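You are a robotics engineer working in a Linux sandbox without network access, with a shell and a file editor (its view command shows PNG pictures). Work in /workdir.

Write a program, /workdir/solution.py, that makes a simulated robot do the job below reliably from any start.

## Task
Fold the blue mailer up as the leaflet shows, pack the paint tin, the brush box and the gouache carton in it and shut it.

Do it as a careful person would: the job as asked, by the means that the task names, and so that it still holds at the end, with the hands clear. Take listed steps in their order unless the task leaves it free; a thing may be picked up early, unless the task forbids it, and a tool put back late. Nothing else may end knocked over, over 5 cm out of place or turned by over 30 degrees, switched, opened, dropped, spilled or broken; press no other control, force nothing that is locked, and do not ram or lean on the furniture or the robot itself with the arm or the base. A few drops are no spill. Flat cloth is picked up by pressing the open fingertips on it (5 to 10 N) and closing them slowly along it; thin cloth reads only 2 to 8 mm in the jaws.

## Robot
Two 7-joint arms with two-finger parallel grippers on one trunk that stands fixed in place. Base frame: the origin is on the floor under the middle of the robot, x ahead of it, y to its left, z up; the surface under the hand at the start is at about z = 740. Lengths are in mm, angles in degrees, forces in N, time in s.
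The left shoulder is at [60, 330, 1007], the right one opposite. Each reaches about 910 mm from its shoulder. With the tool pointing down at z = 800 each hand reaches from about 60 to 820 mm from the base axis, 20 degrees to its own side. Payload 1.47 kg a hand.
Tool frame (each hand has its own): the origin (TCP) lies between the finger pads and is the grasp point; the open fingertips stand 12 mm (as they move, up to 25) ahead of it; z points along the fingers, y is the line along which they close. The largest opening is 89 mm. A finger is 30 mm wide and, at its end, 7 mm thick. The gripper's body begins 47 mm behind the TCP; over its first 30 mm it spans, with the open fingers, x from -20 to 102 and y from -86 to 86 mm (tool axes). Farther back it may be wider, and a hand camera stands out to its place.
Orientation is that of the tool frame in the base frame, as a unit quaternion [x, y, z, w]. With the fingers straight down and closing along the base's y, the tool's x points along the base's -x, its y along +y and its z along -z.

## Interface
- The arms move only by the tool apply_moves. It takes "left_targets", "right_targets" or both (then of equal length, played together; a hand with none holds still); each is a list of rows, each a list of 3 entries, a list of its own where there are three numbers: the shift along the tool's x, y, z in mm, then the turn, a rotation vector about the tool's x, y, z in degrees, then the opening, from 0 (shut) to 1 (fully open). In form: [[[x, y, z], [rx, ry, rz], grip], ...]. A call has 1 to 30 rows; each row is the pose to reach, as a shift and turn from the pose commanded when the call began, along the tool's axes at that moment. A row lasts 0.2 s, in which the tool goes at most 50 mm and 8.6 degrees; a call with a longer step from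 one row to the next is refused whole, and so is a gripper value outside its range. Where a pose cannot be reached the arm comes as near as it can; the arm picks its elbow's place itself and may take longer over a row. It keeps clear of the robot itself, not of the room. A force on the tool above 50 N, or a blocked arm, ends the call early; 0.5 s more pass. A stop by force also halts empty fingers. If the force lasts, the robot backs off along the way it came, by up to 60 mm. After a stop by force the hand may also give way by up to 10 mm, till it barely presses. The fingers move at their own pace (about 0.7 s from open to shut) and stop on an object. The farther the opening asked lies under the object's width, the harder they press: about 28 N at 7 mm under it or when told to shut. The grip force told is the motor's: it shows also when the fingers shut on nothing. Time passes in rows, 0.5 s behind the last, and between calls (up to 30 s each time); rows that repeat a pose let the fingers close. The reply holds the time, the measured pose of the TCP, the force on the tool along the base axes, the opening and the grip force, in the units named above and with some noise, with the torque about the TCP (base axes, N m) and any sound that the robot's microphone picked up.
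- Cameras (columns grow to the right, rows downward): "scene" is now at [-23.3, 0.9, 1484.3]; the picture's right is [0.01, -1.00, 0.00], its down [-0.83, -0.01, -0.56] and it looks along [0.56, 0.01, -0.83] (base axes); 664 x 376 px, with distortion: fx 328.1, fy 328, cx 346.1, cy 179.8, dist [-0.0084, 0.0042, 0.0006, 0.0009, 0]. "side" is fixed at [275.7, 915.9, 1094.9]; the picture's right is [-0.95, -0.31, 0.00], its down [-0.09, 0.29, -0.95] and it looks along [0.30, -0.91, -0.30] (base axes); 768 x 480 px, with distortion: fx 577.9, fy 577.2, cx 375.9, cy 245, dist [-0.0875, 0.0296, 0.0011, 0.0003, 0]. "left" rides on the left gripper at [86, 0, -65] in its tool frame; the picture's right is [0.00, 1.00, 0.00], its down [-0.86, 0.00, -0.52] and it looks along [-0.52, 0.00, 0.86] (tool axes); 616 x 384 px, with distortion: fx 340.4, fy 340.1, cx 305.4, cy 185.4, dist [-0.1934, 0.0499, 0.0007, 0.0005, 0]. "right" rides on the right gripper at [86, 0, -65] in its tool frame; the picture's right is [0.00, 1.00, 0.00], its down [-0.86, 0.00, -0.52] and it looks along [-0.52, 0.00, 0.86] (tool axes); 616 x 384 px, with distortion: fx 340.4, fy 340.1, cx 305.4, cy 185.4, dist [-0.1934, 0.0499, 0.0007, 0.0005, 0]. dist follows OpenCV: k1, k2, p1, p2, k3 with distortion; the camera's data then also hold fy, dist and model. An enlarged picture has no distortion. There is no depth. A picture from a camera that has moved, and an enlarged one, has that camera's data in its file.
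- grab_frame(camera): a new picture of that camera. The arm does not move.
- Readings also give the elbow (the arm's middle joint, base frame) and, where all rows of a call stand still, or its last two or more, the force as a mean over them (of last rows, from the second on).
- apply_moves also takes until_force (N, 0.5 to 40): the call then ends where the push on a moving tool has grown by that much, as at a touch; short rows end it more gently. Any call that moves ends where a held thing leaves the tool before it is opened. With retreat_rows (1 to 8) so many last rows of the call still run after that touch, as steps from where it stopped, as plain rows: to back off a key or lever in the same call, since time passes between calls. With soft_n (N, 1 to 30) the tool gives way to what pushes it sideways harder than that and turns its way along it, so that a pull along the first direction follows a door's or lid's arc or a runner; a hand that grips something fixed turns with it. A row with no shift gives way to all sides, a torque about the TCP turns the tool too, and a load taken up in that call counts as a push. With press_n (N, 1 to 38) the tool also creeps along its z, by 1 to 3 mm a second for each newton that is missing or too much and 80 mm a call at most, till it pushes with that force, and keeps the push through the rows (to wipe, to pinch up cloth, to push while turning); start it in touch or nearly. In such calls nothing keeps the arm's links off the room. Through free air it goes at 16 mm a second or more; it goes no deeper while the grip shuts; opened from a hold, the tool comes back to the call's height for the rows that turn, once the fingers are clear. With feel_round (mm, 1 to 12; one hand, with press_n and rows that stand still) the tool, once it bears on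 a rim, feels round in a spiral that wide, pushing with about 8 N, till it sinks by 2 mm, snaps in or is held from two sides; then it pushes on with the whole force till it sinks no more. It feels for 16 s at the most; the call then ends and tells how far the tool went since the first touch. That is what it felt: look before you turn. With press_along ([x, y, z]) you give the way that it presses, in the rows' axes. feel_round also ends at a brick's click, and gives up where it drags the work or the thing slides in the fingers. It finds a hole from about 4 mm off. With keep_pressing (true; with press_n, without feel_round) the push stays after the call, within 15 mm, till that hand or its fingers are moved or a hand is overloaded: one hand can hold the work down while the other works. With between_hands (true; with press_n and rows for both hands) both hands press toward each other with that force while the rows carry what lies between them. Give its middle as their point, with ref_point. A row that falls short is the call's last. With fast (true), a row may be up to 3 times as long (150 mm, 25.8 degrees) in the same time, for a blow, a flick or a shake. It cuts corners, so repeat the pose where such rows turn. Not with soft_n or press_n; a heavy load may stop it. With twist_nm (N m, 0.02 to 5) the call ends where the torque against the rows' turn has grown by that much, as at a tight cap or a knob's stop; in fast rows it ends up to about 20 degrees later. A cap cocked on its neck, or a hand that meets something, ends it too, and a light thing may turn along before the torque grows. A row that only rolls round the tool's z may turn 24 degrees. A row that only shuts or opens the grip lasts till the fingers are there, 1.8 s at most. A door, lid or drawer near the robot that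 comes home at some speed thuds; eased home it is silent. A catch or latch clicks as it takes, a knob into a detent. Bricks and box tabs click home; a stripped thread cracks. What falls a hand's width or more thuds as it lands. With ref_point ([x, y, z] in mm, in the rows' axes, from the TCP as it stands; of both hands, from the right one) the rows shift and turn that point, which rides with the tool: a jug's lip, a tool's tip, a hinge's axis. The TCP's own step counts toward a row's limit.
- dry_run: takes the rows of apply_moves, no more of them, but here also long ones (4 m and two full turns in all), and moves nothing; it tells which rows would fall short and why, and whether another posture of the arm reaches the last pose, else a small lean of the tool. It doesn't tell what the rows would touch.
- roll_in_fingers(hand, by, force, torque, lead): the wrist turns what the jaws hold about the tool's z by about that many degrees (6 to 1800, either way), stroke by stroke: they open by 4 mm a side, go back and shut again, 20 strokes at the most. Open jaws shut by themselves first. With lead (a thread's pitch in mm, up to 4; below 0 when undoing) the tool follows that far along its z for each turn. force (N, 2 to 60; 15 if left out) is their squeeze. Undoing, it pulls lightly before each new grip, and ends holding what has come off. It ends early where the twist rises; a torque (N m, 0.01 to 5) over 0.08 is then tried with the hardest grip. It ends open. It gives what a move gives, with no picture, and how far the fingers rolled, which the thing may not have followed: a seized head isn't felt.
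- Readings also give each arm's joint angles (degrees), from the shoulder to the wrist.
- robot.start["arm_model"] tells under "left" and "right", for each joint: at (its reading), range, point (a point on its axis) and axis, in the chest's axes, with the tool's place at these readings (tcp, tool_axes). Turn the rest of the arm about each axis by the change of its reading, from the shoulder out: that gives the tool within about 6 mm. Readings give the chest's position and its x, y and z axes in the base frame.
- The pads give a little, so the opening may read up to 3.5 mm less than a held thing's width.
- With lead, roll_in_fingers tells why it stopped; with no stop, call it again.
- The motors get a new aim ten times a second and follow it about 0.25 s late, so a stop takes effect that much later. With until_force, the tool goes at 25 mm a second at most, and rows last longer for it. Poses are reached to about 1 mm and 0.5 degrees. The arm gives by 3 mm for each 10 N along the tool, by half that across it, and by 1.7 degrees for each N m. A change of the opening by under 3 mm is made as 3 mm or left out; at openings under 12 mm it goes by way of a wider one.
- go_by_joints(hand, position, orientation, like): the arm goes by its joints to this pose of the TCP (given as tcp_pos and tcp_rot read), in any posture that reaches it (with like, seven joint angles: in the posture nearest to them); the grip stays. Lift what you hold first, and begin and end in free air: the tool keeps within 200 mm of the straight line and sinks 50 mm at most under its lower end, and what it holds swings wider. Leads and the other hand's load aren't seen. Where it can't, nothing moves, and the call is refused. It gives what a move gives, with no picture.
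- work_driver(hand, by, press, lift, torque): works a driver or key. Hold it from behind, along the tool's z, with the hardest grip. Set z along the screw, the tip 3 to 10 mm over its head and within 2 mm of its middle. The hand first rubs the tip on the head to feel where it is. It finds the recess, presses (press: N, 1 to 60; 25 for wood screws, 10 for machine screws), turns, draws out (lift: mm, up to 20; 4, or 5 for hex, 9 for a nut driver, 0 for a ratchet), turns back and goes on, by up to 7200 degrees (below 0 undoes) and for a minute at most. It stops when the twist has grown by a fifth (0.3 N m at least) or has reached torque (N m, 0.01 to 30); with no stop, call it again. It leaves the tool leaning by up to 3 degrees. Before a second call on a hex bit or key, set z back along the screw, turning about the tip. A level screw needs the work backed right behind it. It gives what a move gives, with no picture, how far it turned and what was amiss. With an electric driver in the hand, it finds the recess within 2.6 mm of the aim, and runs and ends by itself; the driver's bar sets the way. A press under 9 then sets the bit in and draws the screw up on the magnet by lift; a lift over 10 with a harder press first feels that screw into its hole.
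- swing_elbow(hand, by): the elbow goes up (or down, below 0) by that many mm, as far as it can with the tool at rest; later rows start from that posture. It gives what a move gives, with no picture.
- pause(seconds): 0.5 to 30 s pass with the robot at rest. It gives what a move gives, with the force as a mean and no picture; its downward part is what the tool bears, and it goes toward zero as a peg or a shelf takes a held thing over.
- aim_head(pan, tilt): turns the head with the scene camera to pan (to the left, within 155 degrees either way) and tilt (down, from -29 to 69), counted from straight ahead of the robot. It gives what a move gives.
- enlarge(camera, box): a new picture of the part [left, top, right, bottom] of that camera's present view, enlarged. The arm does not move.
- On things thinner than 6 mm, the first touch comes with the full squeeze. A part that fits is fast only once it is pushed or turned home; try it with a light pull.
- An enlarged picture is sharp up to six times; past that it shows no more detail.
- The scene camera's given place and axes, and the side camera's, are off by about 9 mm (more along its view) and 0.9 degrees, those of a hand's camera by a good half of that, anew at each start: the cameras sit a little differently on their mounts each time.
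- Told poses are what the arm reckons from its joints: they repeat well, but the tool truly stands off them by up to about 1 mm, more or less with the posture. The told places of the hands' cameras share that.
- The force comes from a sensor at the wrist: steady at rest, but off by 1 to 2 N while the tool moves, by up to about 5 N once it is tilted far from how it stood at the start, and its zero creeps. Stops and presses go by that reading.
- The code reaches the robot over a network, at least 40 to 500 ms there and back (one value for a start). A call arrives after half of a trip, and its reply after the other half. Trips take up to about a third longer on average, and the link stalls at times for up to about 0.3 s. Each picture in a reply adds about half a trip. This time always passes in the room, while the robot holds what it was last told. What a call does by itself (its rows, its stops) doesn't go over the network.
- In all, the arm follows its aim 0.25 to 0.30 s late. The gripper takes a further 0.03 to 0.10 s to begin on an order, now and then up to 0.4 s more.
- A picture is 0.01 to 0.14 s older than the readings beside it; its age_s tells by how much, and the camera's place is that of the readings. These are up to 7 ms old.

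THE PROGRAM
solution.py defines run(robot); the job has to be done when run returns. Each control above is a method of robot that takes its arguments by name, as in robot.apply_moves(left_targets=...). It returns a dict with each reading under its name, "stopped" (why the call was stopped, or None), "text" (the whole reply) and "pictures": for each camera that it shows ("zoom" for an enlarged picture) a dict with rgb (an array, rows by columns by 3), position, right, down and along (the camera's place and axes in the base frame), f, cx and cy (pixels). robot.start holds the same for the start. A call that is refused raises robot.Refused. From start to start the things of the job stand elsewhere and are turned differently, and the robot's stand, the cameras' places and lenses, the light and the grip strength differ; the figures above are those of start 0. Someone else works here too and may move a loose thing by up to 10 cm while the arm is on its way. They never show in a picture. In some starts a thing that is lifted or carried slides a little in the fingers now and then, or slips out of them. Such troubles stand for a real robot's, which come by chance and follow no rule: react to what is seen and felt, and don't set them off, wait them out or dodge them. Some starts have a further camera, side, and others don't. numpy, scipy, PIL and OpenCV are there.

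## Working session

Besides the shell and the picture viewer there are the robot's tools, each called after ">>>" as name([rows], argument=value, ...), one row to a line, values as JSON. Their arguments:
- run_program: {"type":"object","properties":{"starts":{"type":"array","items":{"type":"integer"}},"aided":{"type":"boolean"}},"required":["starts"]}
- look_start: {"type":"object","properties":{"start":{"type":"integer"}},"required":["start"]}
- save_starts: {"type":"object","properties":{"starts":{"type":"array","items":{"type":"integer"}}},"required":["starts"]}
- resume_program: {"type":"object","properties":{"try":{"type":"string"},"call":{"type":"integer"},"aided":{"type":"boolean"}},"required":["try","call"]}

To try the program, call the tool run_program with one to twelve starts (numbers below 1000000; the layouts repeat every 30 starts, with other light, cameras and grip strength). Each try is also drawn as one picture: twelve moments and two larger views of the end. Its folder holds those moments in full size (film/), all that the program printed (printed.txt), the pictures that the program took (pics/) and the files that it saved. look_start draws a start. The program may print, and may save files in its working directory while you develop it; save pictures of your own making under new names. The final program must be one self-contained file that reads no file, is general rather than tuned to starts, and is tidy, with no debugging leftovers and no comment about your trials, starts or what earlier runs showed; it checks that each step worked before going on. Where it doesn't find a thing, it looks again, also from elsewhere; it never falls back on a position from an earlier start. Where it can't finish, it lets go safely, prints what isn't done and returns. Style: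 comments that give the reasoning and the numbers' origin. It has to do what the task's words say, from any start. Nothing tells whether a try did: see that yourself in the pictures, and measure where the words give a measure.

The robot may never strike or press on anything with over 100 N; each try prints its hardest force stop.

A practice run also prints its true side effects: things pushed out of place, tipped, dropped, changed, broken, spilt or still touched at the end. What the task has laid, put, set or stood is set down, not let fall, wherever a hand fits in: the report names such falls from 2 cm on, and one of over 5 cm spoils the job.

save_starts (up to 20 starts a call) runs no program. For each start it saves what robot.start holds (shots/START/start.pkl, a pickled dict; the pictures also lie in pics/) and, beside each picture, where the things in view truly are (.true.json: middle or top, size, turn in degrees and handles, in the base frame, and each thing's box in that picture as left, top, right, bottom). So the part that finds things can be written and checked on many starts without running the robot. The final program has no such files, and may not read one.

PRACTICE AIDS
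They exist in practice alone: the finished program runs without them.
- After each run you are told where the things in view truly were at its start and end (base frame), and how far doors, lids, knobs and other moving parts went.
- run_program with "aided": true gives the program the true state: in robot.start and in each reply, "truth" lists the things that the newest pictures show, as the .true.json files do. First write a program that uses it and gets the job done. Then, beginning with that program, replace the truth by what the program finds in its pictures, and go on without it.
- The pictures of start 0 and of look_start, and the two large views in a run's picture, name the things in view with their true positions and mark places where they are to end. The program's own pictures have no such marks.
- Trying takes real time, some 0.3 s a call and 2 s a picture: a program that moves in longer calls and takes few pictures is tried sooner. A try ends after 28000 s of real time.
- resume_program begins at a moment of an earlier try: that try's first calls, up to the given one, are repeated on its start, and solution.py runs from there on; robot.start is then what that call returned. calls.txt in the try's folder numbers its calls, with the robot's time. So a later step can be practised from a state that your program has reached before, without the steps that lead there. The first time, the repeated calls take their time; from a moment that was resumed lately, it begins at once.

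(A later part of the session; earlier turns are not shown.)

```bash
cd /workdir; cat dev/steps.py; cat dev/mk.sh; cat dev/e12.py
```

```text
FOLD=Mail((490,270),-110)
def wall(M,U,a,g,r=34,x=-1,dw=0):
    return M.tool((U,-61.5-r*cd(a),1.5+r*sd(a)+dw),[0,cd(a),-sd(a)],[x,0,0],g)
def margin(arm,q): return min((q-arm.lo).min(),(arm.hi-q).min())
def holder_pose(M,U,sg,w,v=35,az=90,lean=6):
    """sg: +1 leans to the right, -1 to the left; (U,v,w) is the middle of the lower finger's edge"""
    d=np.array([sg*sd(az),cd(az),0]); x=np.array([-sg*cd(az),sd(az),0]); z=-d*sd(lean)+DOWN*cd(lean)
    y=np.cross(z,x); return M.tool((U,v,w),z,x,0,off=(0,-6.3*np.sign(y[2]),24))
def folder_pose(M,U,fx,v,w,t=0): return M.tool((U,v,w),[0,sd(t),-cd(t)],[fx,0,0],0,off=(0,-6.3*fx,24))
def roles(b,M):
    best=(-999,)
    for F,H,sg in (('right','left',-1),('left','right',1)):
        for U in (45,-45):
            qh=b.arm[H].ik(*holder_pose(M,U,sg,3)[:2]); hi=b.arm[H].ik(*holder_pose(M,U,sg,90)[:2])
            if qh is None or hi is None: continue
            for fx in (1,-1):
                qf=[b.arm[F].ik(*folder_pose(M,U,fx,*x)[:2]) for x in ((-138,0,0),(-46,60,25),(-150,90,0))]
                if any(q is None for q in qf): continue
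                g=min(gap(balls(b.arm[H],qh),balls(b.arm[F],q)) for q in qf); m=min(margin(b.arm[H],qh),margin(b.arm[H],hi),*[margin(b.arm[F],q) for q in qf])
                c=min(g,40)+min(30,m)
                if c>best[0]: best=(c,F,H,U,sg,fx,round(g),round(m))
    return best
def touch(b,h,P):
    b.go(h,P,step=1.5,until_force=2)
def bear(b,h,n,side=np.zeros(3)):
    """lean on the table by position until the force is n"""
    p,R=b.cmd[h]; f0=b.force(h)[2]-1; D=n/4
    for i in range(3):
        b.go(h,(p+DOWN*D+side,R),S,S,step=3); f=b.force(h)[2]-f0
        if abs(f-n)<3: break
        D*=np.clip(n/max(f,1),0.5,2)
def front(b):
    M=mail(b); c,F,H,U,sg,fx,g,m=roles(b,M); print(F,U,fx,g,m)
    Hp=lambda w,v=35: holder_pose(M,U,sg,w,v); Fp=lambda v,w,t=0: folder_pose(M,U,fx,v,w,t)
    b.joints(F,*Fp(-160,100)[:2]); b.joints(H,*Hp(90)[:2])
    b.move(**{H:[Hp(10)],F:[Fp(-138,7)]})
    touch(b,H,Hp(-12)); touch(b,F,Fp(-138,-15))
    w0=tipof(b,M,F)[2]
    b.press(H,30,rows=8); rep(b,M,'hold')
    arc=lambda a,r=57,t=0: Fp(-61.5-r*cd(a)-1.5*sd(a),w0+(r+np.interp(a,[40,70],[4,0]))*sd(a),t)
    b.go(F,Fp(-136,w0-1.2),Fp(-119,w0-1.2),S,step=2.5); rep(b,M,'push'); b.go(F,*[arc(a) for a in range(5,21,5)],step=2.5); rep(b,M,'20'); b.go(F,*[arc(a) for a in range(25,41,5)],step=2.5); rep(b,M,'40')
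    if b.truth()['front wall']['now']<15: raise SystemExit
    b.go(F,*[arc(a,np.interp(a,[40,70],[57,58]),np.interp(a,[50,90],[0,25])) for a in range(45,106,5)],*[S]*15,step=6); rep(b,M,'105')
    b.go(F,Fp(-110,70,25),Fp(-130,130,10),step=20); rep(b,M,'rel')
    b.go(H,Hp(30),Hp(110))
    b.joints('right',*PARK['right'])
PARK={'right':(np.array([450,-130,1000.]),frame(DOWN,[0,1,0])),'left':(np.array([380,560,1000.]),frame(DOWN,[0,-1,0]))}
def settle(b,h,P,n=2,lim=15):
    for i in range(n):
        e=np.clip(P[0]-b.pose(h)[0],-lim,lim); b.go(h,(b.cmd[h][0]+e,None),S,step=10)
RG=46
def grab(b,h='left',U=-45):
    M=mail(b)
    b.joints(h,*wall(M,U,72,0.8,130)[:2])
    b.go(h,wall(M,U,72,0.8,100),wall(M,U,72,0.8,40),S); b.go(h,(None,None,0)); rep(b,M,'pinch '+st(b,h))
    b.go(h,wall(M,U,80,0,48),wall(FOLD,U,80,0,48),wall(FOLD,U,90,0,RG),step=25,turn=6); M=FOLD; rep(b,M,'carried')
def wing(M,th,lam,om,g=0,r=15,s=55,sg=1,shift=(0,0,0)):
    c=np.array([sg*91.7,61.5+68.5*cd(th),1.5+68.5*sd(th)]); l=np.array([0,cd(lam),sd(lam)]); n=np.array([0,-sd(lam),cd(lam)])
    e=np.array([sg*cd(om),0,0])+n*sd(om); m=-np.array([sg*sd(om),0,0])+n*cd(om)
    return M.tool(c+l*s+e*r+m*max(0,g*FULL/2-1.5)+shift,-e,l,g)
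def back(b,H='left',W='right',U=-45,TH=158):
    M=FOLD
    b.joints(W,*wing(M,0,0,40,0.45,shift=(90,0,80))[:2])
    b.move(**{H:[wall(M,U,60,0,RG,dw=60)],W:[wing(M,0,0,40,0.45,shift=(90,0,-2))]}); rep(b,M,'lift')
    b.go(W,wing(M,0,0,40,0.45,shift=(25,0,-2)),step=15); rep(b,M,'under')
    b.move(**{H:[wall(M,U,95,0,RG-1)],W:[wing(M,0,0,40,0.45)]},step=10); rep(b,M,'in')
    b.go(W,wing(M,0,0,40,0.3),wing(M,0,0,40,0.2),S,(wing(M,0,0,40,0)[0],None)); b.go(W,(None,None,0)); rep(b,M,'pinch '+st(b,W))
    P=lambda th: wing(M,th,np.interp(th,[0,40,110,TH],[0,85,90,112]),np.interp(th,[15,45],[40,0]))
    b.go(W,*[P(t) for t in range(5,46,5)],S,turn=6); rep(b,M,'45 '+st(b,W))
    b.go(W,*[P(t) for t in range(50,111,5)],S,turn=6); rep(b,M,'110 '+st(b,W))
    b.go(H,wall(M,U,57,0,RG-1)); rep(b,M,'lean')
    b.go(W,*[P(t) for t in np.linspace(115,TH,8)],S,S,turn=6); rep(b,M,'over '+st(b,W))
    for i in range(3):
        b.last=b.r.pause(seconds=4); p,R=b.pose(W); c=M.inv(p+R@[-55,0,24]); print('est',round(180-math.degrees(math.asin((c[2]-1.5)/68.5))),end=' '); rep(b,M,'held '+st(b,W))
        e=min(c[2]-1.5-68.5*sd(TH),(28-b.force(W)[2])*0.8)
        if i<2 and e>1: b.go(W,(b.cmd[W][0]+DOWN*e,None),S,step=4); print(round(e),b.force(W))
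    b.go(W,*[wing(M,t,l,0) for t,l in ((135,105),(120,95),(105,85))],wing(M,90,76,-25),*[S]*6,wing(M,90,78,0),S); rep(b,M,'back')
    b.go(H,wall(M,U,90,0,RG-1))
    b.go(W,(None,None,0.6),S,S,S); p,R=b.cmd[W]; b.go(W,(p-R[:,2]*90,R)); rep(b,M,'free')
def repinch(b,h,M,U0,U,x=1):
    b.go(h,(None,None,0.4)); b.go(h,wall(M,U,88,0.4,40,x),S); b.go(h,(None,None,0))
def side_tool(M,sg,u,v,w,lean,g=0):
    """tool leaning outward, jaws in the u-w plane, camera to the front; (u,v,w) is the tip of the inner finger's back"""
    R=M.R@frame([-sg*sd(lean),0,-cd(lean)],[0,-1,0]); side=np.sign(R[:,1]@(M.R@[-sg*cd(lean),0,sd(lean)]))
    return (M(sg*u,v,w)-R@np.array([0,side*(g/2+6.3),tipz(g)]),R,g/FULL)
def ear(b,h,M,sg,sv):
    E=lambda a,d,w=17: side_tool(M,sg,99.3+a,sv*(63-d),w,46)
    D=-54 if sv>0 else -26; b.go(h,E(100,D,50),E(70,D),E(36,D),S)
    b.go(h,E(40,-10),E(35,17),E(19,33),E(1,40),E(-15,44),E(-32,44),step=10); b.last=b.r.pause(seconds=6); rep(b,M,f'ear {sv}')
    b.go(h,E(20,40),E(100,40,50)); rep(b,M,'rel')
def side(b,h,H,M,sg,U,x=-1):
    T=lambda u,w,lean=50,g=0,v=-15: side_tool(M,sg,u,v,w,lean,g)
    p,R=b.cmd[H]; Q=rot(M.v,-5*sg); c=M(-sg*103,0,0)
    b.move(**{h:[T(275,60),T(270,12)],H:[(c+Q@(p-c),Q@R)]}); b.go(h,T(232,12),step=20); rep(b,M,'under')
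    b.go(H,(p,R)); rep(b,M,'down')
    b.go(h,*[T(102.5+128*cd(a)+1.5*sd(a),1.5+128*sd(a)) for a in range(10,91,10)],S,step=15); rep(b,M,'up')
    b.go(h,*[T(100-48*sd(c),75+48*cd(c),50*(1-c/90),min(75,c)) for c in range(0,91,15)],S,step=12); rep(b,M,'over')
    b.go(h,T(55,55,0,75),S,step=8); b.go(h,T(55,32,0,75),S,step=8); rep(b,M,'down')
    for g in (30,18,13,10): b.go(h,(None,None,g/FULL),S,S,S,S)
    rep(b,M,'sq '+st(b,h))
    b.go(h,(b.cmd[h][0]+DOWN*8,None,10/FULL),S,S,step=2); rep(b,M,'push '+st(b,h))
    b.go(h,(None,None,0.3)); b.go(h,(b.cmd[h][0]+UP*90,None)); rep(b,M,'free')
ST2=Mail((460,150),-72)
def lidpt(s,lam,n=0): return np.array([0,61.5+s*cd(lam)-n*sd(lam),70+s*sd(lam)+n*cd(lam)])
def fly(b,h,P):
    b.joints(h,P[0],P[1])
def best(b,h,f):
    """the flip of the hand with more room in the joints"""
    o=[]
    for x in (1,-1):
        qs=[b.arm[h].ik(*P[:2]) for P in f(x)]
        o.append((-999 if any(q is None for q in qs) else min(margin(b.arm[h],q)-abs(q[2])/2 for q in qs),x))
    return max(o)[1]
def lidback(b,h,M,U):
    P=lambda lam,x,s=150: M.tool(lidpt(s,lam)+[U,-15,0],DOWN,[0,x,0],0)
    x=best(b,h,lambda x:[P(100,x),P(0,x)])
    fly(b,h,P(100,x,200)); b.go(h,P(100,x),*[P(l,x) for l in range(90,-6,-10)],step=25); b.last=b.r.pause(seconds=3); rep(b,M,'lid back')
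    b.go(h,*[P(l,x) for l in range(10,71,20)],P(80,x,200)); rep(b,M,'lid free')
GOODS={'brush box':(160,36,16),'gouache carton':(90,26,17),'paint tin':(125,52,16)}
def where(b,M,name):
    t=b.truth().get(name)
    return None if t is None else (M.inv(t['centre']),round((t['yaw']-np.degrees(np.arctan2(M.u[1],M.u[0]))+90)%180-90),t['tilt'])
def pack(b,M,name,t,v0,floor,h='right',bite=9):
    L,W,H=GOODS[name]; G=Mail(t['centre'],t['yaw']); top=t['foot_top_z'][1]-740
    A=lambda N,v,w,x,g: N.tool((0,v,w),DOWN,[x,0,0],g/FULL,off=(0,0,tipz(W)))
    x=best(b,h,lambda x:[A(M,0,20,x,0)]); xg=x if G.u@M.u>0 else -x
    fly(b,h,A(G,0,top+110,xg,0)); b.go(h,A(G,0,top+30,xg,W+24),A(G,0,top-bite,xg,W+24),S,S,step=25); f0=b.force(h)
    b.go(h,(None,None,(W-5)/FULL)); b.go(h,A(G,0,110,xg,W-5),S,S,S,S,step=25); print(name,st(b,h),b.force(h)-f0)
    b.go(h,A(M,v0,110,x,W-5),A(M,v0,floor+H-bite+28,x,W-5),S,step=30); rep(b,M,'over')
    b.go(h,A(M,v0,floor+H-bite-3,x,W-5),step=4,until_force=1.5); rep(b,M,'down '+str(b.last['stopped'])[:30])
    b.go(h,(None,None,(W+5)/FULL),S,S); b.go(h,A(M,v0,120,x,W+5),step=20); rep(b,M,'out'); print(where(b,M,name))
def shove(b,M,h='right'):
    P=lambda v,w,x: M.tool((0,v,w),DOWN,[0,x,0],55/FULL,off=(0,0,tipz(55)))
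    x=best(b,h,lambda x:[P(0,10,x)])
    fly(b,h,P(-38,140,x)); b.go(h,P(-38,90,x),P(-38,9,x),S,step=20); rep(b,M,'in')
    b.go(h,P(6,9,x),S,step=6); rep(b,M,'shoved'); b.go(h,P(0,9,x),P(0,130,x),step=25); print(where(b,M,'brush box'))
def both(b,way,**kw):
    """way: list of functions of the side (-1 left, +1 right)"""
    return b.move(left=[w(-1) if callable(w) else w for w in way],right=[w(1) if callable(w) else w for w in way],**kw)
def lidax(lam): return np.array([0,cd(lam),sd(lam)]),np.array([0,-sd(lam),cd(lam)])
def flap_pose(M,lam,a,u,g,r=33):
    l=lidax(lam+a)[0]
    return lambda sg: M.tool(lidpt(117,lam)+l*r+[sg*u,0,0],[-sg,0,0],l,g/FULL)
def wing_pose(M,lam,om,r,g,s=71):
    l,n=lidax(lam)
    def f(sg):
        e=np.array([sg*cd(om),0,0])+n*sd(om)
        return M.tool(lidpt(s,lam)+[sg*91.7,0,0]+e*r,-e,l,g/FULL)
    return f
def anvil_pose(M,lam,u,g,c=0,s=71):
    l,n=lidax(lam)
    return lambda sg: M.tool(lidpt(s,lam,g/2-1.5-c)+[sg*u,0,0],[-sg,0,0],l,g/FULL,off=(0,0,tipz(g)))
G=lambda g:(None,None,g/FULL)
def allang(b):
    T=b.truth(); return ' '.join(f"{k}={T[n]['now']:.0f}" for k,n in (('L','lid'),('TF','tuck flap'),('LW','left lid wing'),('RW','right lid wing')) if n in T)
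def rp(b,M,tag):
    f=lambda x:','.join(f'{a:.0f}' for a in x); m=b.truth().get('blue mailer')
    print(tag,'|',allang(b),(f(M.inv(m['centre']))+f" {m['yaw']:.0f} t{m['tilt']}" if m else ''),*[f"| {h[0]} {f(tipof(b,M,h))} F{f(M.R.T@b.force(h))} {st(b,h)}" for h in HANDS if np.linalg.norm(tipof(b,M,h))<350])
def pinch_flap(M,lam,a,beta,sg,fx,U=60,r=30,back=0,g=0):
    l=lidax(lam+a)[0]; o=np.array([sg,0,0.]); d=o*cd(beta)+l*sd(beta); x=fx*(l*cd(beta)-o*sd(beta))
    return M.tool(lidpt(117,lam)+l*r+o*U+d*back,-d,x,g/FULL)
def pinch_wing(M,lam,om,gam,sg,fx,r=25,s=71,back=0,g=0):
    l,n=lidax(lam); e=np.array([sg*cd(om),0,0])+n*sd(om); d=e*cd(gam)+l*sd(gam); x=fx*(l*cd(gam)-e*sd(gam))
    return M.tool(lidpt(s,lam)+[sg*91.7,0,0]+e*r+d*back,-d,x,g/FULL)
def jj(b): print('   J',[int(x) for x in b.last['left_joint angles']],[int(x) for x in b.last['right_joint angles']],b.last['right_elbow'])
def flap(b,M,lam,top=120):
    h='right'; P=lambda a,back=0,g=0: pinch_flap(M,lam,a,24,1,-1,U=62,back=back,g=g)
    fly(b,h,P(0,100,45)); jj(b)
    b.go(h,P(0,50,45),P(0,0,45),S,step=25); rp(b,M,'in')
    b.go(h,G(0)); rp(b,M,'pinch')
    b.go(h,*[P(a) for a in range(10,top+1,10)],*[S]*30,turn=5); rp(b,M,'flap'); jj(b)
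    b.go(h,*[P(a) for a in range(top-10,69,-10)],turn=5); b.go(h,G(35)); b.go(h,P(70,100,35)); rp(b,M,'free')
def wings(b,M,lam0,lam=28,gam=18,top=125):
    W=lambda om,back=0,g=0,lam=lam: (lambda sg: pinch_wing(M,lam,om,gam,sg,1,back=back,g=g))
    for h,sg in (('left',-1),('right',1)): fly(b,h,W(0,90,45,lam0)(sg))
    both(b,[W(0,50,45,lam0),W(0,0,45,lam0),S],step=25); both(b,[G(0)]); rp(b,M,'pinch')
    both(b,[W(a) for a in range(10,91,10)]+[S]*10,turn=5); rp(b,M,'wings')
    both(b,[W(a) for a in range(80,59,-10)]+[W(50,lam=lam0)],turn=5)
    def A(u,g,c=0,lam=lam0,shut=False):
        l,n=lidax(lam); return lambda sg: M.tool(lidpt(71,lam,g/2-1.5-c)+[sg*u,0,0],[-sg,0,0],-l,0 if shut else g/FULL,off=(0,0,tipz(g)))
    arc=lambda a,r=40,lam=lam0: A(91.7+r*cd(a)+1.5*sd(a),r*sd(a)-1.5*cd(a)+1.5,0,lam)
    flat=lambda lam: A(54,9,0,lam,True)
    for h,sg in (('right',1),('left',-1)):
        b.go(h,G(30)); b.go(h,W(50,70,30,lam0)(sg)); fly(b,h,A(190,46,4)(sg))
        b.go(h,A(130,46,4)(sg),step=20); b.go(h,A(92,43,1)(sg),step=8); rp(b,M,'sweep')
        b.go(h,*[arc(a)(sg) for a in (100,110,120,130,137,144,150,156,162)],S,flat(lam0)(sg),step=5); b.go(h,G(0)); rp(b,M,'squeezed')
    both(b,[flat(l) for l in np.linspace(lam0,top,12)]+[S]*20,turn=5); rp(b,M,'raised')
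    end=top-24
    both(b,[flat(l) for l in np.linspace(top,end,4)],turn=5); rp(b,M,'back')
    for h,sg in (('left',-1),('right',1)):
        b.go(h,*[arc(a,lam=end)(sg) for a in range(160,95,-10)],A(110,46,2,end)(sg),step=6); b.go(h,A(170,46,4,end)(sg)); rp(b,M,'free')
        if h=='left': steady(b,M)
def steady(b,M,h='left',sg=-1,v=-15):
    P=lambda u,w: M.tool((sg*u,v,w),[-sg*sd(20),0,-cd(20)],[sg,0,0],0,off=(-15,0,24))
    fly(b,h,P(220,150)); b.go(h,P(130,100),P(97,84),S); touch(b,h,P(97,55)); b.press(h,12); rp(b,M,'held')
def shut(b,M,h='right',U=15,g=58):
    def V(lam,a,r,x):
        l,n=lidax(lam+a); return M.tool(lidpt(117,lam)+l*r-1.5*n+[U,g/2,0],DOWN,[x,0,0],g/FULL,off=(0,0,tipz(g)))
    x=1; up=lambda P,d:(P[0]+UP*d,P[1],P[2])
    P=V(97,69,45,x); fly(b,h,(P[0]+M.R@[230,0,70],P[1])); b.go(h,up(P,60)); jj(b); b.go(h,V(97,69,45,x),S)
    for c in ((108,77,44),(120,86,42),(135,98,38),(142,106,35),(150,111,30),(158,108,23)):
        b.go(h,V(*c,x),step=6); rp(b,M,str(c))
    B=lambda lam,s,d=0: M.tool(lidpt(s,lam,-1.5)+[U,-g/2,-d],DOWN,[x,0,0],g/FULL,off=(0,0,tipz(g)))
    for c in ((163,62),(170,78),(178,85),(180,85,3),(180,85,6)):
        b.go(h,B(*c),S,step=4); rp(b,M,str(c))
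    b.last=b.r.pause(seconds=8); b.go(h,B(180,85,-70),step=10); rp(b,M,'let go'); b.last=b.r.pause(seconds=8); rp(b,M,'later')
#!/bin/bash
cd /workdir; cat dev/base.py "$@" > solution.py
def run(robot):
    b=Bot(robot); M=Mail((438,130),-90); b.grip['right']=0; end=101
    def A(u,g,c=0,lam=0,shut=False):
        l,n=lidax(lam); return lambda sg: M.tool(lidpt(71,lam,g/2-1.5-c)+[sg*u,0,0],[-sg,0,0],-l,0 if shut else g/FULL,off=(0,0,tipz(g)))
    arc=lambda a,r=40,lam=0: A(91.7+r*cd(a)+1.5*sd(a),r*sd(a)-1.5*cd(a)+1.5,0,lam)
    steady(b,M); h,sg='right',1
    b.go(h,*[arc(a,lam=end)(sg) for a in range(160,95,-10)],A(110,46,2,end)(sg),step=6); b.go(h,A(170,46,4,end)(sg)); rp(b,M,'free')
    M=mail(b); shut(b,M)
    b.go('left',(b.cmd['left'][0]+UP*80,None)); b.joints('right',*PARK['right']); b.joints('left',*PARK['left'])
    b.zoom('scene',M(0,30,100),220)
```

```bash
cd /workdir; cat dev/kin.py; cat dev/rect.py; cat dev/lay.py; cat dev/mont.py; cat dev/out.sh
```

```text
exec(open('/workdir/dev/base.py').read()); exec(open('/workdir/dev/steps.py').read())
ARMS={h:Arm(h) for h in HANDS}
def follow(h,poses,j3=0):
    a=ARMS[h]; p,R=poses[0][:2]; d=p-a.pt[0]; j1=np.degrees(np.arctan2(d[1],d[0]))*a.ax[0][2]
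    q=None
    for seed in ([j1,0,j3,100,0,70,0],[j1,20,j3,100,80,80,0],[j1,20,j3,100,-80,80,0]):
        q=a.solve(p,R,seed,w3=0)
        if q is not None and q[5]>0: break
    if q is None: return None
    Q=[q]
    for P in poses[1:]:
        r=a.solve(P[0],P[1],q,w3=0)
        if r is None: return None
        r[6]=q[6]+(r[6]-q[6]+180)%360-180
        q=r; Q.append(q)
    return np.array(Q)
def summ(h,Q):
    if Q is None: return 'none'
    a=ARMS[h]; m=np.minimum(Q-a.lo,a.hi-Q).min(0)
    return f"j6>{Q[:,5].min():.0f} j4 {Q[:,3].min():.0f}..{Q[:,3].max():.0f} j5 {Q[:,4].min():.0f}..{Q[:,4].max():.0f} j7 {Q[:,6].min():.0f}..{Q[:,6].max():.0f}"
def score(h,Q):
    if Q is None: return -99
    a=ARMS[h]; Q=Q.copy(); mid=(Q[:,6].min()+Q[:,6].max())/2; Q[:,6]-=360*round(mid/360)
    m=np.minimum(Q-a.lo,a.hi-Q).min(0); m[3]=min(Q[:,3].min()-35,181-Q[:,3].max()+10)
    return min(m.min(),Q[:,5].min())
class FB: arm=ARMS
def interp(poses,step=30,turn=10):
    out=[poses[0][:2]]
    for P in poses[1:]:
        p,R=out[-1]; d=Rot.from_matrix(R.T@P[1]).as_rotvec(); n=max(1,math.ceil(np.linalg.norm(P[0]-p)/step),math.ceil(np.degrees(np.linalg.norm(d))/turn))
        out+=[(p+(P[0]-p)*k/n,R@Rot.from_rotvec(d*k/n).as_matrix()) for k in range(1,n+1)]
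    return out
def mn(a,p,R,q):
    for it in range(25):
        x,Q,P,A=a.fk(q); e=np.r_[p-x,200*Rot.from_matrix(R@Q.T).as_rotvec()]
        if np.linalg.norm(e)<0.5: return q
        J=np.vstack([np.cross(A,x-P).T,200*A.T]); q=q+np.degrees(J.T@np.linalg.solve(J@J.T+10*np.eye(6),e))
def track(h,poses):
    a=ARMS[h]; Q=follow(h,poses[:1])
    if Q is None: return None
    q=Q[0]; Q=[]
    for p,R in interp(poses):
        q=mn(a,p,R,q)
        if q is None: return None
        Q.append(q)
    return np.array(Q)
def G2(Ql,Qr,gl=0,gr=0):
    if Ql is None or Qr is None: return -99
    return min(gap(balls(ARMS['left'],a,gl),balls(ARMS['right'],c,gr)) for a in Ql[::max(1,len(Ql)//4)] for c in list(Qr[::max(1,len(Qr)//4)])+[Qr[-1]])
def det(h,Q):
    if Q is None: return 'none'
    a=ARMS[h]; m=np.minimum(Q-a.lo,a.hi-Q).min(0); i=m.argmin()
    s=min(np.linalg.svd(np.vstack([np.cross(A,x-P).T,200*A.T]),compute_uv=False)[-1] for x,_,P,A in map(a.fk,Q))
    return f"j{i+1}:{m[i]:.0f} s{s:.0f}"+(f" e{min(a.fk(q)[2][3][1] for q in Q):.0f}" if h=='right' else '')
def starts(h,P):
    a=ARMS[h]; p,R=P[:2]; d=p-a.pt[0]; j1=np.degrees(np.arctan2(d[1],d[0]))*a.ax[0][2]; out=[]
    for seed in ([j1,0,0,100,0,70,0],[j1,20,0,100,90,70,0],[j1,20,0,100,-90,70,0],[j1,20,0,100,0,-30,0]):
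        q=a.solve(p,R,seed,w3=0)
        if q is not None and all(abs(q-o).max()>10 for o in out): out.append(q)
    return out
def track(h,poses):
    a=ARMS[h]; best=None; W=interp(poses,45,15)
    for q in starts(h,poses[0]):
        Q=[]
        for p,R in W:
            q=mn(a,p,R,q)
            if q is None: break
            Q.append(q)
        if q is None: continue
        Q=np.array(Q); m=mg(h,Q)
        if best is None or m>best[0]: best=(m,Q)
    return None if best is None else best[1]
def mg(h,Q):
    if Q is None: return -99
    a=ARMS[h]; return min(np.minimum(Q-a.lo,a.hi-Q).min(),Q[:,3].min()-25)
import json,numpy as np,cv2
from PIL import Image
def load(f):
    c=json.load(open(f[:-4]+'.json')); c['rgb']=np.array(Image.open(f).convert('RGB'))
    for k in('position','right','down','along'): c[k]=np.array(c[k],float)
    return c
def project(c,P):
    d=np.asarray(P,float)-c['position']; z=d@c['along']; x=d@c['right']/z; y=d@c['down']/z
    if 'dist' in c:
        k1,k2,p1,p2,k3=c['dist']; r=x*x+y*y; g=1+k1*r+k2*r*r+k3*r**3
        x,y=x*g+2*p1*x*y+p2*(r+2*x*x),y*g+p1*(r+2*y*y)+2*p2*x*y
    return np.stack([c['cx']+c['f']*x,c['cy']+c.get('fy',c['f'])*y],-1)
def rectify(c,o,yaw,z,U,V,s):
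    u,v=np.meshgrid(np.arange(U[0],U[1],1/s),np.arange(V[1],V[0],-1/s)); a=np.radians(yaw)
    P=np.stack([o[0]+u*np.cos(a)-v*np.sin(a),o[1]+u*np.sin(a)+v*np.cos(a),0*u+z],-1)
    m=project(c,P).astype(np.float32)
    return cv2.remap(c['rgb'],m[...,0],m[...,1],cv2.INTER_CUBIC)
import json,glob
def layout(s):
    T={}
    for f in glob.glob(f'/workdir/shots/{s}/pics/*.true.json'):
        for t in json.load(open(f))['things']: T[t['name']]=t
    return T
import sys,glob
from PIL import Image, ImageDraw
# mont.py out cols width files...
out,cols,w=sys.argv[1],int(sys.argv[2]),int(sys.argv[3]); fs=sys.argv[4:]
h=int(w*0.625); rows=(len(fs)+cols-1)//cols
W=Image.new('RGB',(w*cols,h*rows))
for i,f in enumerate(fs):
    im=Image.open(f).convert('RGB'); s=min(w/im.width,h/im.height); im=im.resize((int(im.width*s),int(im.height*s)),Image.LANCZOS)
    ImageDraw.Draw(im).text((3,3),f.split('/')[-1][:-4],fill=(255,255,0))
    W.paste(im,(w*(i%cols),h*(i//cols)))
W.save(out)
#!/bin/bash
cd /workdir; d=$(ls -d runs/* | sort -V | tail -1); echo $d; cut -c1-${1:-260} $d/printed.txt; tail -1 $d/calls.txt; ls $d/pics | grep png | grep -v '^000' | tr '\n' ' '
```

```bash
cd /workdir; ls runs | tail -50 | tr '\n' ' '; ls runs/047*; ls shots/0 shots/0/pics; cat shots/0/pics/000_scene.true.json | head -c 5000
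```

```text
003_start0 004_start0 005_start4 006_start2 007_start2 008_start2 009_start2 010_start2 011_start2 012_start2 013_start2 014_start2 015_start0 016_start2 017_start2 018_start2 019_start2 020_start0 021_start0 022_start2 023_start0 024_start0 025_start0 026_start0 027_start0 028_start0 029_start0 030_start0 031_start0 032_start0 033_start0 034_start0 035_start0 036_start0 037_start0 038_start0 039_start0 040_start0 041_start0 042_start0 043_start0 044_start0 045_start0 046_start0 047_start0 calls.txt
film
film.png
log.pkl
pics
printed.txt
solution.py
shots/0:
pics
start.pkl

shots/0/pics:
000_left.json
000_left.png
000_left.true.json
000_right.json
000_right.png
000_right.true.json
000_scene.json
000_scene.png
000_scene.true.json
000_side.json
000_side.png
000_side.true.json
{"time_s": 0.0, "things": [{"name": "blue mailer", "centre": [510.0, 226.0, 741.0], "size": [206.0, 123.0, 3.0], "yaw": -120.0, "tilt": 0, "foot_top_z": [740.0, 743.0], "box": [225, 140, 310, 201]}, {"name": "paint tin", "centre": [546.0, -226.0, 757.0], "size": [125.0, 52.0, 16.0], "yaw": -57.0, "tilt": 0, "foot_top_z": [749.0, 765.0], "box": [404, 140, 450, 173]}, {"name": "blue mailer inside", "top": [514.0, 224.0, 743.0], "size": [162.0, 96.0], "yaw": -120.0}, {"name": "brush box", "centre": [480.0, -268.0, 757.0], "size": [160.0, 36.0, 16.0], "yaw": -57.0, "tilt": 0, "foot_top_z": [749.0, 765.0], "box": [418, 157, 473, 195]}, {"name": "gouache carton", "centre": [424.0, -304.0, 757.0], "size": [90.0, 26.0, 17.0], "yaw": -57.0, "tilt": 0, "foot_top_z": [749.0, 766.0], "box": [446, 180, 480, 206]}, {"name": "blue mailer right front ear", "centre": [365.0, 163.0, 741.0], "handles": [[357.0, 142.0, 741.0]], "moves": "turns", "axis": [-0.87, 0.5, 0.0], "pivot": [377.0, 188.0, 741.0], "now":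 -0.0, "shut_open": [90.0, 0.0], "box": [268, 201, 300, 225]}, {"name": "blue mailer right outer wall", "centre": [441.0, 107.0, 741.0], "moves": "turns", "axis": [-0.87, 0.5, 0.0], "pivot": [459.0, 137.0, 741.0], "now": 0.0, "shut_open": [90.0, 0.0], "box": [285, 168, 332, 213]}, {"name": "blue mailer right wall top", "centre": [422.0, 74.0, 741.0], "moves": "turns", "axis": [-0.87, 0.5, 0.0], "pivot": [424.0, 77.0, 741.0], "now": 0.0, "shut_open": [90.0, 0.0], "box": [307, 179, 333, 213]}, {"name": "blue mailer front wall", "centre": [427.0, 274.0, 741.0], "moves": "turns", "axis": [0.5, 0.87, 0.0], "pivot": [457.0, 257.0, 741.0], "now": 0.0, "shut_open": [90.0, 0.0], "box": [209, 169, 283, 221]}, {"name": "goods board", "centre": [487.0, -264.0, 744.0], "size": [180.0, 220.0, 9.0], "yaw": -57.0, "tilt": 0, "foot_top_z": [740.0, 749.0], "box": [393, 136, 496, 222]}, {"name": "blue mailer right inner wall", "centre": [404.0, 42.0, 741.0], "handles": [[391.0, 19.0, 741.0]], "moves": "turns", "axis": [-0.87, 0.5, 0.0], "pivot": [421.0, 71.0, 741.0], "now": 0.0, "shut_open": [90.0, 0.0], "box": [308, 181, 353, 223]}, {"name": "blue mailer right back ear", "centre": [529.0, 69.0, 741.0], "handles": [[514.0, 52.0, 741.0]], "moves": "turns", "axis": [-0.87, 0.5, 0.0], "pivot": [544.0, 92.0, 741.0], "now": 0.0, "shut_open": [90.0, 0.0], "box": [310, 151, 336, 175]}, {"name": "blue mailer back wall", "centre": [594.0, 178.0, 741.0], "moves": "turns", "axis": [-0.5, -0.87, 0.0], "pivot": [564.0, 196.0, 741.0], "now": -0.0, "shut_open": [90.0, 0.0], "box": [255, 125, 323, 167]}, {"name": "blue mailer left front ear", "centre": [492.0, 384.0, 741.0], "handles": [[506.0, 401.0, 741.0]], "moves": "turns", "axis": [0.87, -0.5, 0.0], "pivot": [476.0, 361.0, 741.0], "now": -0.0, "shut_open":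 [90.0, 0.0], "box": [199, 162, 225, 187]}, {"name": "blue mailer left outer wall", "centre": [579.0, 346.0, 741.0], "moves": "turns", "axis": [0.87, -0.5, 0.0], "pivot": [562.0, 316.0, 741.0], "now": 0.0, "shut_open": [90.0, 0.0], "box": [207, 134, 253, 169]}, {"name": "blue mailer right lid wing", "centre": [617.0, 29.0, 741.0], "handles": [[614.0, 0.0, 741.0]], "moves": "turns", "axis": [-0.87, 0.5, 0.0], "pivot": [628.0, 52.0, 741.0], "now": 0.0, "shut_open": [90.0, 0.0], "box": [321, 125, 354, 151]}]}
```

View /workdir/view/r.png

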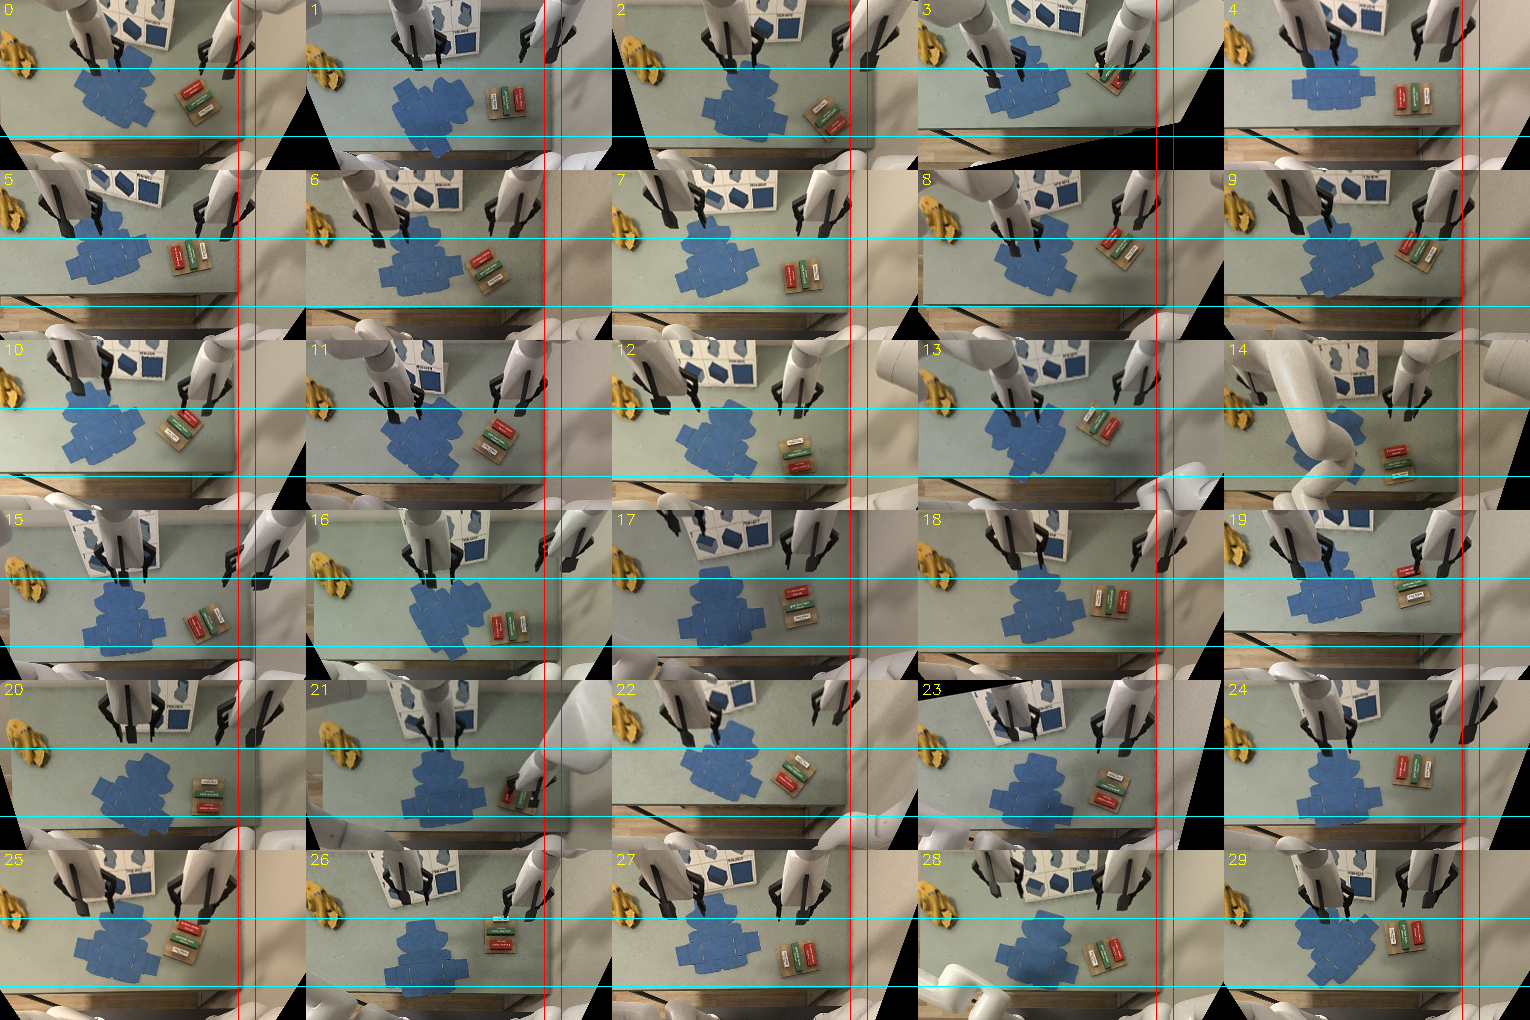

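View /workdir/start0/pics/000_scene.png

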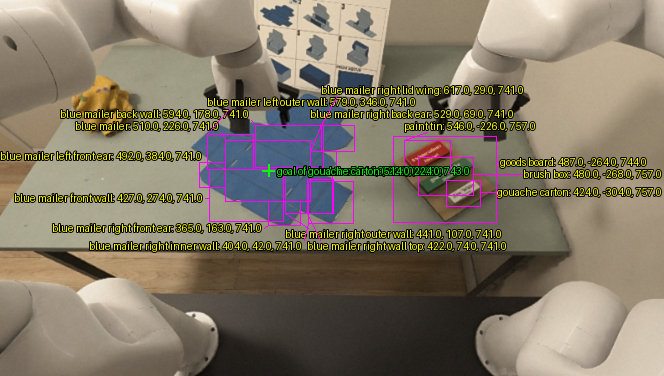

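View /workdir/runs/047_start0/film.png

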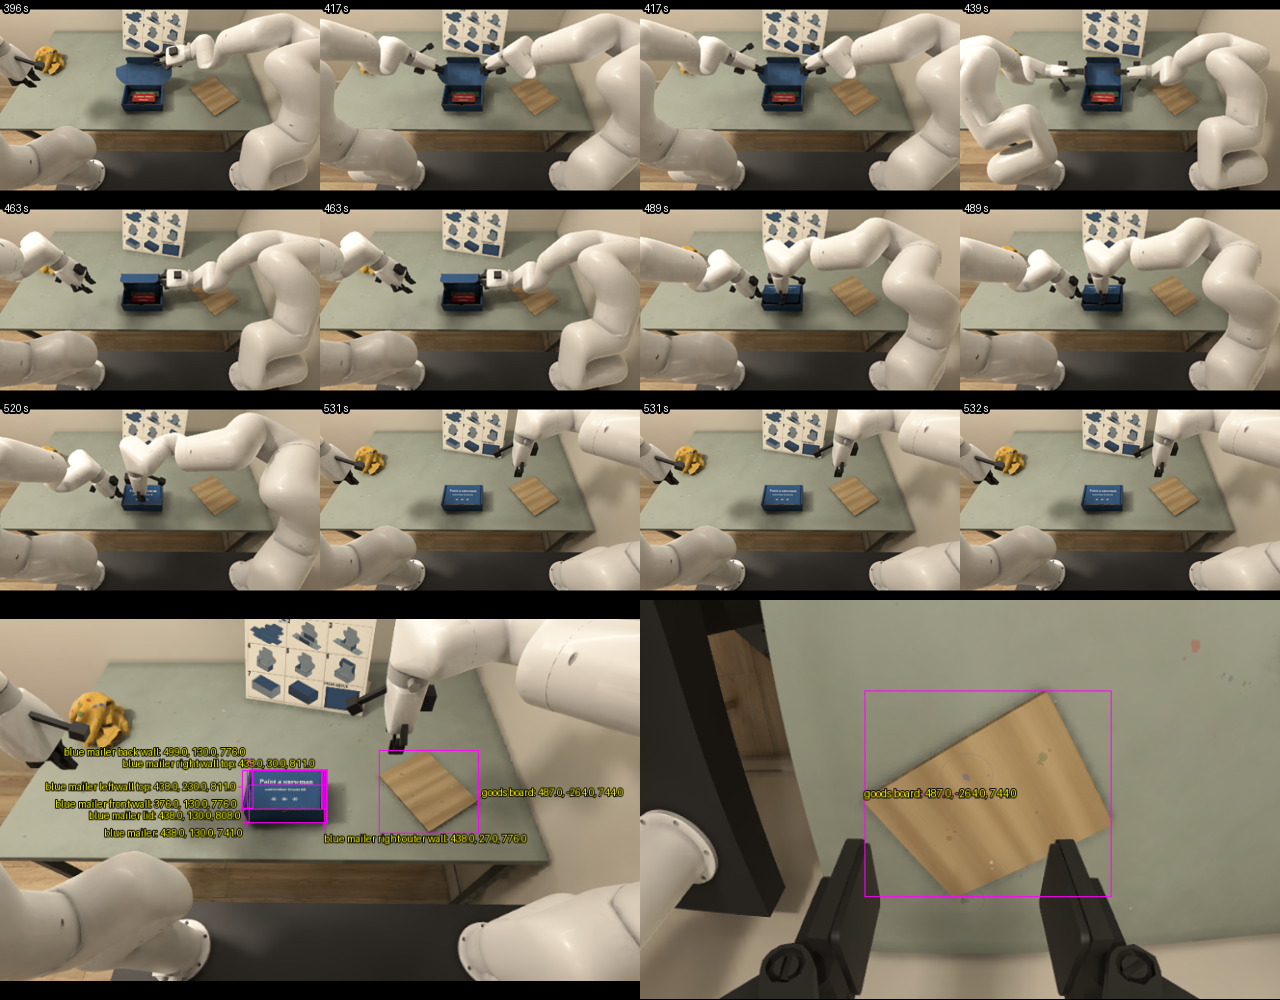

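```bash
cd /workdir; for i in 1 2 3 4 5 6 7 8 9 10 11; do echo "--- e$i"; cat dev/e$i.py; done | cut -c1-260 | head -150; ls runs/005_start4/pics | grep png
```

```text
--- e1
def run(robot):
    b=Bot(robot)
    R=frame(DOWN,[-1,0,0])
    # gripper portraits against the side camera
    c=robot.start['pictures']['side']
    P=c['position']+c['along']*560+np.array([0,0,10.])
    a=unit([c['along'][0],c['along'][1],0])
    for xd in (-a, np.cross(UP,-a)*-1):
        Rr=frame(DOWN,xd)
        b.joints('left',P,Rr)
        for g in (1,0.5,0):
            b.go('left',(P,Rr,g),(P,Rr,g),(P,Rr,g),(P,Rr,g))
            print(g,b.pose('left'),b.last['left_opening'],b.last['left_joint angles'])
            b.zoom('side',P+[0,0,50],160)
        b.zoom('side',P+[0,0,10],70)
    # straight-down camera views of the blank
    th=np.radians(31.2)
    Rr=frame([-np.sin(th),0,-np.cos(th)],[-1,0,0])
    b.joints('left',[520,200,1080],R)
    for cam in ([540,200,1130],[480,80,960],[600,330,960],[700,120,960],[430,280,960],[560,160,960]):
        p=np.array(cam)-Rr@[86,0,-65]
        b.go('left',(p,Rr,1)); r=robot.grab_frame(camera='left'); print(b.pose('left')[0],r['pictures']['left']['along'])
        print([t['name'] for t in r['truth']])
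--- e2
def run(robot):
    b=Bot(robot)
    th=np.radians(31.2)
    Rr=frame([np.sin(th),0,-np.cos(th)],[1,0,0])
    Rr=frame([-np.sin(th),0,-np.cos(th)],[-1,0,0])
    Rr=frame(DOWN,[1,0,0])@rot([0,1,0],25)
    b.joints('left',[520,200,1080],Rr)
    print(b.last['text'])
    b.go('left',(np.array([545,200,1150])-Rr@[86,0,-65],Rr,1))
    print(b.last['text'])
    r=robot.grab_frame(camera='left')
    c=r['pictures']['left']
    for x in (50,220,390):
        for y in (0,130,260):
            robot.enlarge(camera='left',box=[x,y,x+199,y+124])
--- e3
def run(robot):
    b=Bot(robot); M=mail(b)
    L=lambda u,v,w: M.tool((u,v,w),[0,-sd(30),-cd(30)],[0,1,0],0.7)
    Rt=lambda u,v,w,t=0: M.tool((u,v,w),[0,sd(t),-cd(t)],[-1,0,0],0)
    U=32; S=(None,None)
    b.joints('left',*L(-40,40,200)[:2]); b.joints('right',*Rt(80,-150,200)[:2])
    b.move(left=[L(U,-15,20)],right=[Rt(U,-142,10)])
    b.go('left',L(U,-15,-5),until_force=2)
    b.go('right',Rt(U,-142,-8),until_force=2)
    w0=tipof(b,M,'right')[2]; print('w0',w0)
    p,R=b.cmd['left']; b.go('left',(p+DOWN*12-M.v*12,R),S,S,step=3); rep(b,M,'hold')
    def sh(tag):
        f=-M.R.T@b.force('right'); t=tipof(b,M,'right'); m=b.truth()['blue mailer']; c=M.inv(m['centre'])
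        print(tag,t,f,f"M={(f[1]*(t[2]-2.5)+f[2]*(c[1]-61.5-t[1]-6.5))/1000:.3f}",b.angles(),M.R.T@b.force('left'))
    r=69-12
    arc=lambda a: Rt(U,-61.5-6.5-r*cd(a),w0+(r+4)*sd(a))
    b.go('right',Rt(U,-140,w0-1.2),Rt(U,-126,w0-1.2),S,S,step=2); sh('a0')
    for a in (5,10,15,20,25,30,35):
        b.go('right',arc(a),S,S,step=2); sh(f'a{a}')
    t=tipof(b,M,'right')
    b.go('right',Rt(U,-150,t[2]),step=3); sh('rel')
    if b.truth()['front wall']['now']<8: return
    b.go('right',Rt(U,-150,3),Rt(U,-122,3),Rt(U,-118,20,10),Rt(U,-118,25,30),step=10); sh('under')
    for v in (-105,-92,-80,-72,-64,-56):
        b.go('right',Rt(U,v,35,30),S,S,step=2); sh(f'v{v}')
        b.go('right',Rt(U,-125,30,30),step=10); sh('   rel')
--- e4
def run(robot):
    b=Bot(robot); M=Mail((0,0),0); S=(None,None); h='right'
    T=lambda x,w,ax,g=0: M.tool((x,-120,w),DOWN,ax,g)
    b.joints(h,*T(330,60,[1,0,0])[:2]); b.go(h,T(330,8,[1,0,0]),S,S,S)
    for g in (1,0.7,0.4,0.2,0):
        b.go(h,T(330,6,[1,0,0],g),S,S,S,S); b.go(h,T(330,-20,[1,0,0],g),until_force=3); b.go(h,S,S,S,S,press_n=4); print('g',g,b.last[h+'_opening'],tipof(b,M,h),b.force(h))
    w0=tipof(b,M,h)[2]; b.go(h,T(330,10,[1,0,0]))
    for name,ax in (('side',[1,0,0]),('back',[0,1,0])):
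        b.go(h,T(240,10,ax)); x=240
        for d in (20,12,8,5,3,2,1.2):
            b.go(h,T(x,w0-d,ax)); b.go(h,T(x+70,w0-d,ax),until_force=3)
            b.go(h,S,S,S,press_n=4,press_along=[float(a) for a in b.cmd[h][1].T@[1,0,0]])
            t=tipof(b,M,h); print(name,d,t[0].round(1),(w0-t[2]).round(1),b.force(h)); x=t[0]-5
            b.go(h,T(x,t[2],ax))
        b.go(h,T(240,10,ax))
--- e5
def run(robot):
    b=Bot(robot); M=mail(b); S=(None,None); log=[]
    W=Mail((0,0),0)
    for h,xy,z,x in (('right',(340,-90),DOWN,[0,1,0]),('right',(720,-60),[sd(25),0,-cd(25)],[1,0,0]),('left',(420,520),[0,-sd(25),-cd(25)],[1,0,0])):
        T=lambda w: W.tool((*xy,w),z,x,0)
        b.joints(h,*T(100)[:2]); b.go(h,T(14)); b.go(h,T(-8),until_force=2); b.go(h,(b.cmd[h][0]+UP*3,None),S); p,R=b.cmd[h]; p=p-UP*3
        for d in ((0,0,-4),(0,0,-9),(4,0,-9),(-5,0,-9),(0,0,-9),(0,5,-9),(0,-5,-9)):
            b.go(h,(p+d,R),S,S,S,step=3); log.append((h,p+d,R,*b.pose(h),b.force(h),b.last[h+'_moment'],b.last[h+'_joint angles']))
        b.go(h,T(150))
    pickle.dump(log,open('comp.pkl','wb'))
    L=lambda M,w: M.tool((0,40,w),DOWN,[0,1,0],0.8,off=(0,0,18))
    b.joints('left',*L(M,100)[:2]); b.go('left',L(M,12),S,S); b.go('left',L(M,-8),until_force=2); w0=tipof(b,M,'left',(0,0,18))[2]; print(w0)
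    b.go('left',L(M,w0-5),S,S); rep(b,M)
    for c,yaw in (((470,246),-105),((420,265),-90)):
        N=Mail(c,yaw); b.go('left',L(N,w0-5),S,S,step=12,turn=4); rep(b,N,str((c,yaw)))
    b.go('left',L(N,60)); rep(b,N)
--- e6
def run(robot):
    b=Bot(robot); M=mail(b); U=-45; h='left'
    A=lambda v,w,f,g: M.tool((U,v,w),[0,-sd(f),-cd(f)],[1,0,0],g/FULL,off=(0,-g/2-6.3,tipz(g)))
    def sh(tag): 
        g=b.last['left_opening']; print(tag,tipof(b,M,h,(0,-g/2-6.3,tipz(g))),tipof(b,M,h,(0,g/2,tipz(g))),M.R.T@b.force(h),st(b,h),b.angles())
    vA=-134+FULL+6.3
    b.joints(h,*A(vA,100,-2,FULL)[:2]); b.go(h,A(vA,12,-2,FULL),S); b.go(h,A(vA,-8,-2,FULL),until_force=3); sh('touch')
    w0=tipof(b,M,h,(0,-FULL/2-6.3,12))[2]; D=9
    b.go(h,A(vA,w0-D,-2,FULL),S,S,step=3); sh('press')
    b.go(h,A(vA,w0-D,-2,83),S,S); sh('g83')
    for f,g in ((5,80),(13,77),(21,74),(29,71),(37,68),(45,65)):
        b.go(h,A(vA,w0-D,f,g),S,S,turn=4); sh(f'f{f}')
    b.go(h,A(vA,w0+10,45,FULL),S,S); sh('rel')
    b.go(h,A(vA,w0+80,20,FULL)); sh('up')
--- e7
def run(robot):
    b=Bot(robot); M=Mail((420,520),-90); h='left'
    A=lambda w,f,g: M.tool((0,0,w),[0,-sd(f),-cd(f)],[1,0,0],g/FULL,off=(0,-g/2-6.3,tipz(g)))
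    b.joints(h,*A(100,0,FULL)[:2])
    for g in (FULL,72,50,0):
        o=''
        for f in (3,20,40):
            b.go(h,A(14,f,g),S,S); b.go(h,A(-14,f,g),until_force=3)
            G=b.last['left_opening']; w=tipof(b,M,h,(0,-G/2-6.3,tipz(G)))[2]
            b.go(h,A(w-8,f,g),S,S,step=3); G2=b.last['left_opening']
            o+=f"| f{f} g{G:.1f} w{w:.1f} > g{G2:.1f} w{tipof(b,M,h,(0,-G2/2-6.3,tipz(G2)))[2]:.1f} F{b.force(h)[2]:.0f} "
            b.go(h,A(14,f,g))
        print(o)
--- e8
def run(robot):
    b=Bot(robot); b.grip['left']=0; M=FOLD; rep(b,M,'start')
    b.go('right',(b.cmd['right'][0]+UP*80,None)); b.go('right',(M(260,-15,200),None)); b.joints('right',np.array([450,-130,1000.]),frame(DOWN,[0,-1,0]))
    M=ST2; b.go('left',wall(FOLD,-45,90,0,RG+2),wall(M,-45,90,0,RG+2),wall(M,-45,90,0,RG),step=25,turn=5); rep(b,M,'carried')
    b.go('left',(None,None,0.4)); b.go('left',wall(M,-45,90,0.4,130)); print(b.last['left_joint angles'])
    b.joints('left',*side_tool(M,-1,220,-100,110,46)[:2]); print(b.last['left_joint angles']); b.go('left',(None,None,0))
    h='right'; b.joints(h,*wall(M,45,88,0.5,130,1)[:2]); b.go(h,wall(M,45,88,0.5,100,1),wall(M,45,88,0.5,RG-2,1),S); b.go(h,(None,None,0)); b.go(h,wall(M,45,90,0,RG,1),S); rep(b,M,'pinch '+st(b,h))
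    ear(b,'left',M,-1,-1); ear(b,'left',M,-1,1)
    side(b,'left','right',M,-1,45); print(b.last['left_joint angles'])
--- e9
def run(robot):
    b=Bot(robot); M=mail(b); h='left'
    fw=lambda: b.truth()['front wall']['now']
    b.joints(h,*wall(M,-50,75,0.8,130)[:2]); a3=fw()
    for seq in (((110,2),),((110,3),),((110,8),),((48,1),(110,8)),((40,3),(110,8)),((30,5),),((90,8),),((110,8),)):
        M=mail(b); e=max(a3,62); b.go(h,wall(M,-50,e,0.8,r=100),wall(M,-50,e,0.8,r=40)); b.go(h,(None,None,0))
        for a,t in seq:
            b.go(h,wall(M,-50,a,0,r=40),*[S]*(5*t-3),turn=8)
        e=min(a,85); b.go(h,wall(M,-50,e,0,r=40),(None,None,0.8),wall(M,-50,e,0.8,r=100)); a3=fw()
        print(seq,f'set {a3:.1f}')
000_left.png
000_right.png
000_scene.png
000_side.png
003_left.png
005_zoom.png
006_zoom.png
007_zoom.png
008_zoom.png
009_zoom.png
010_zoom.png
011_zoom.png
012_zoom.png
013_zoom.png
```

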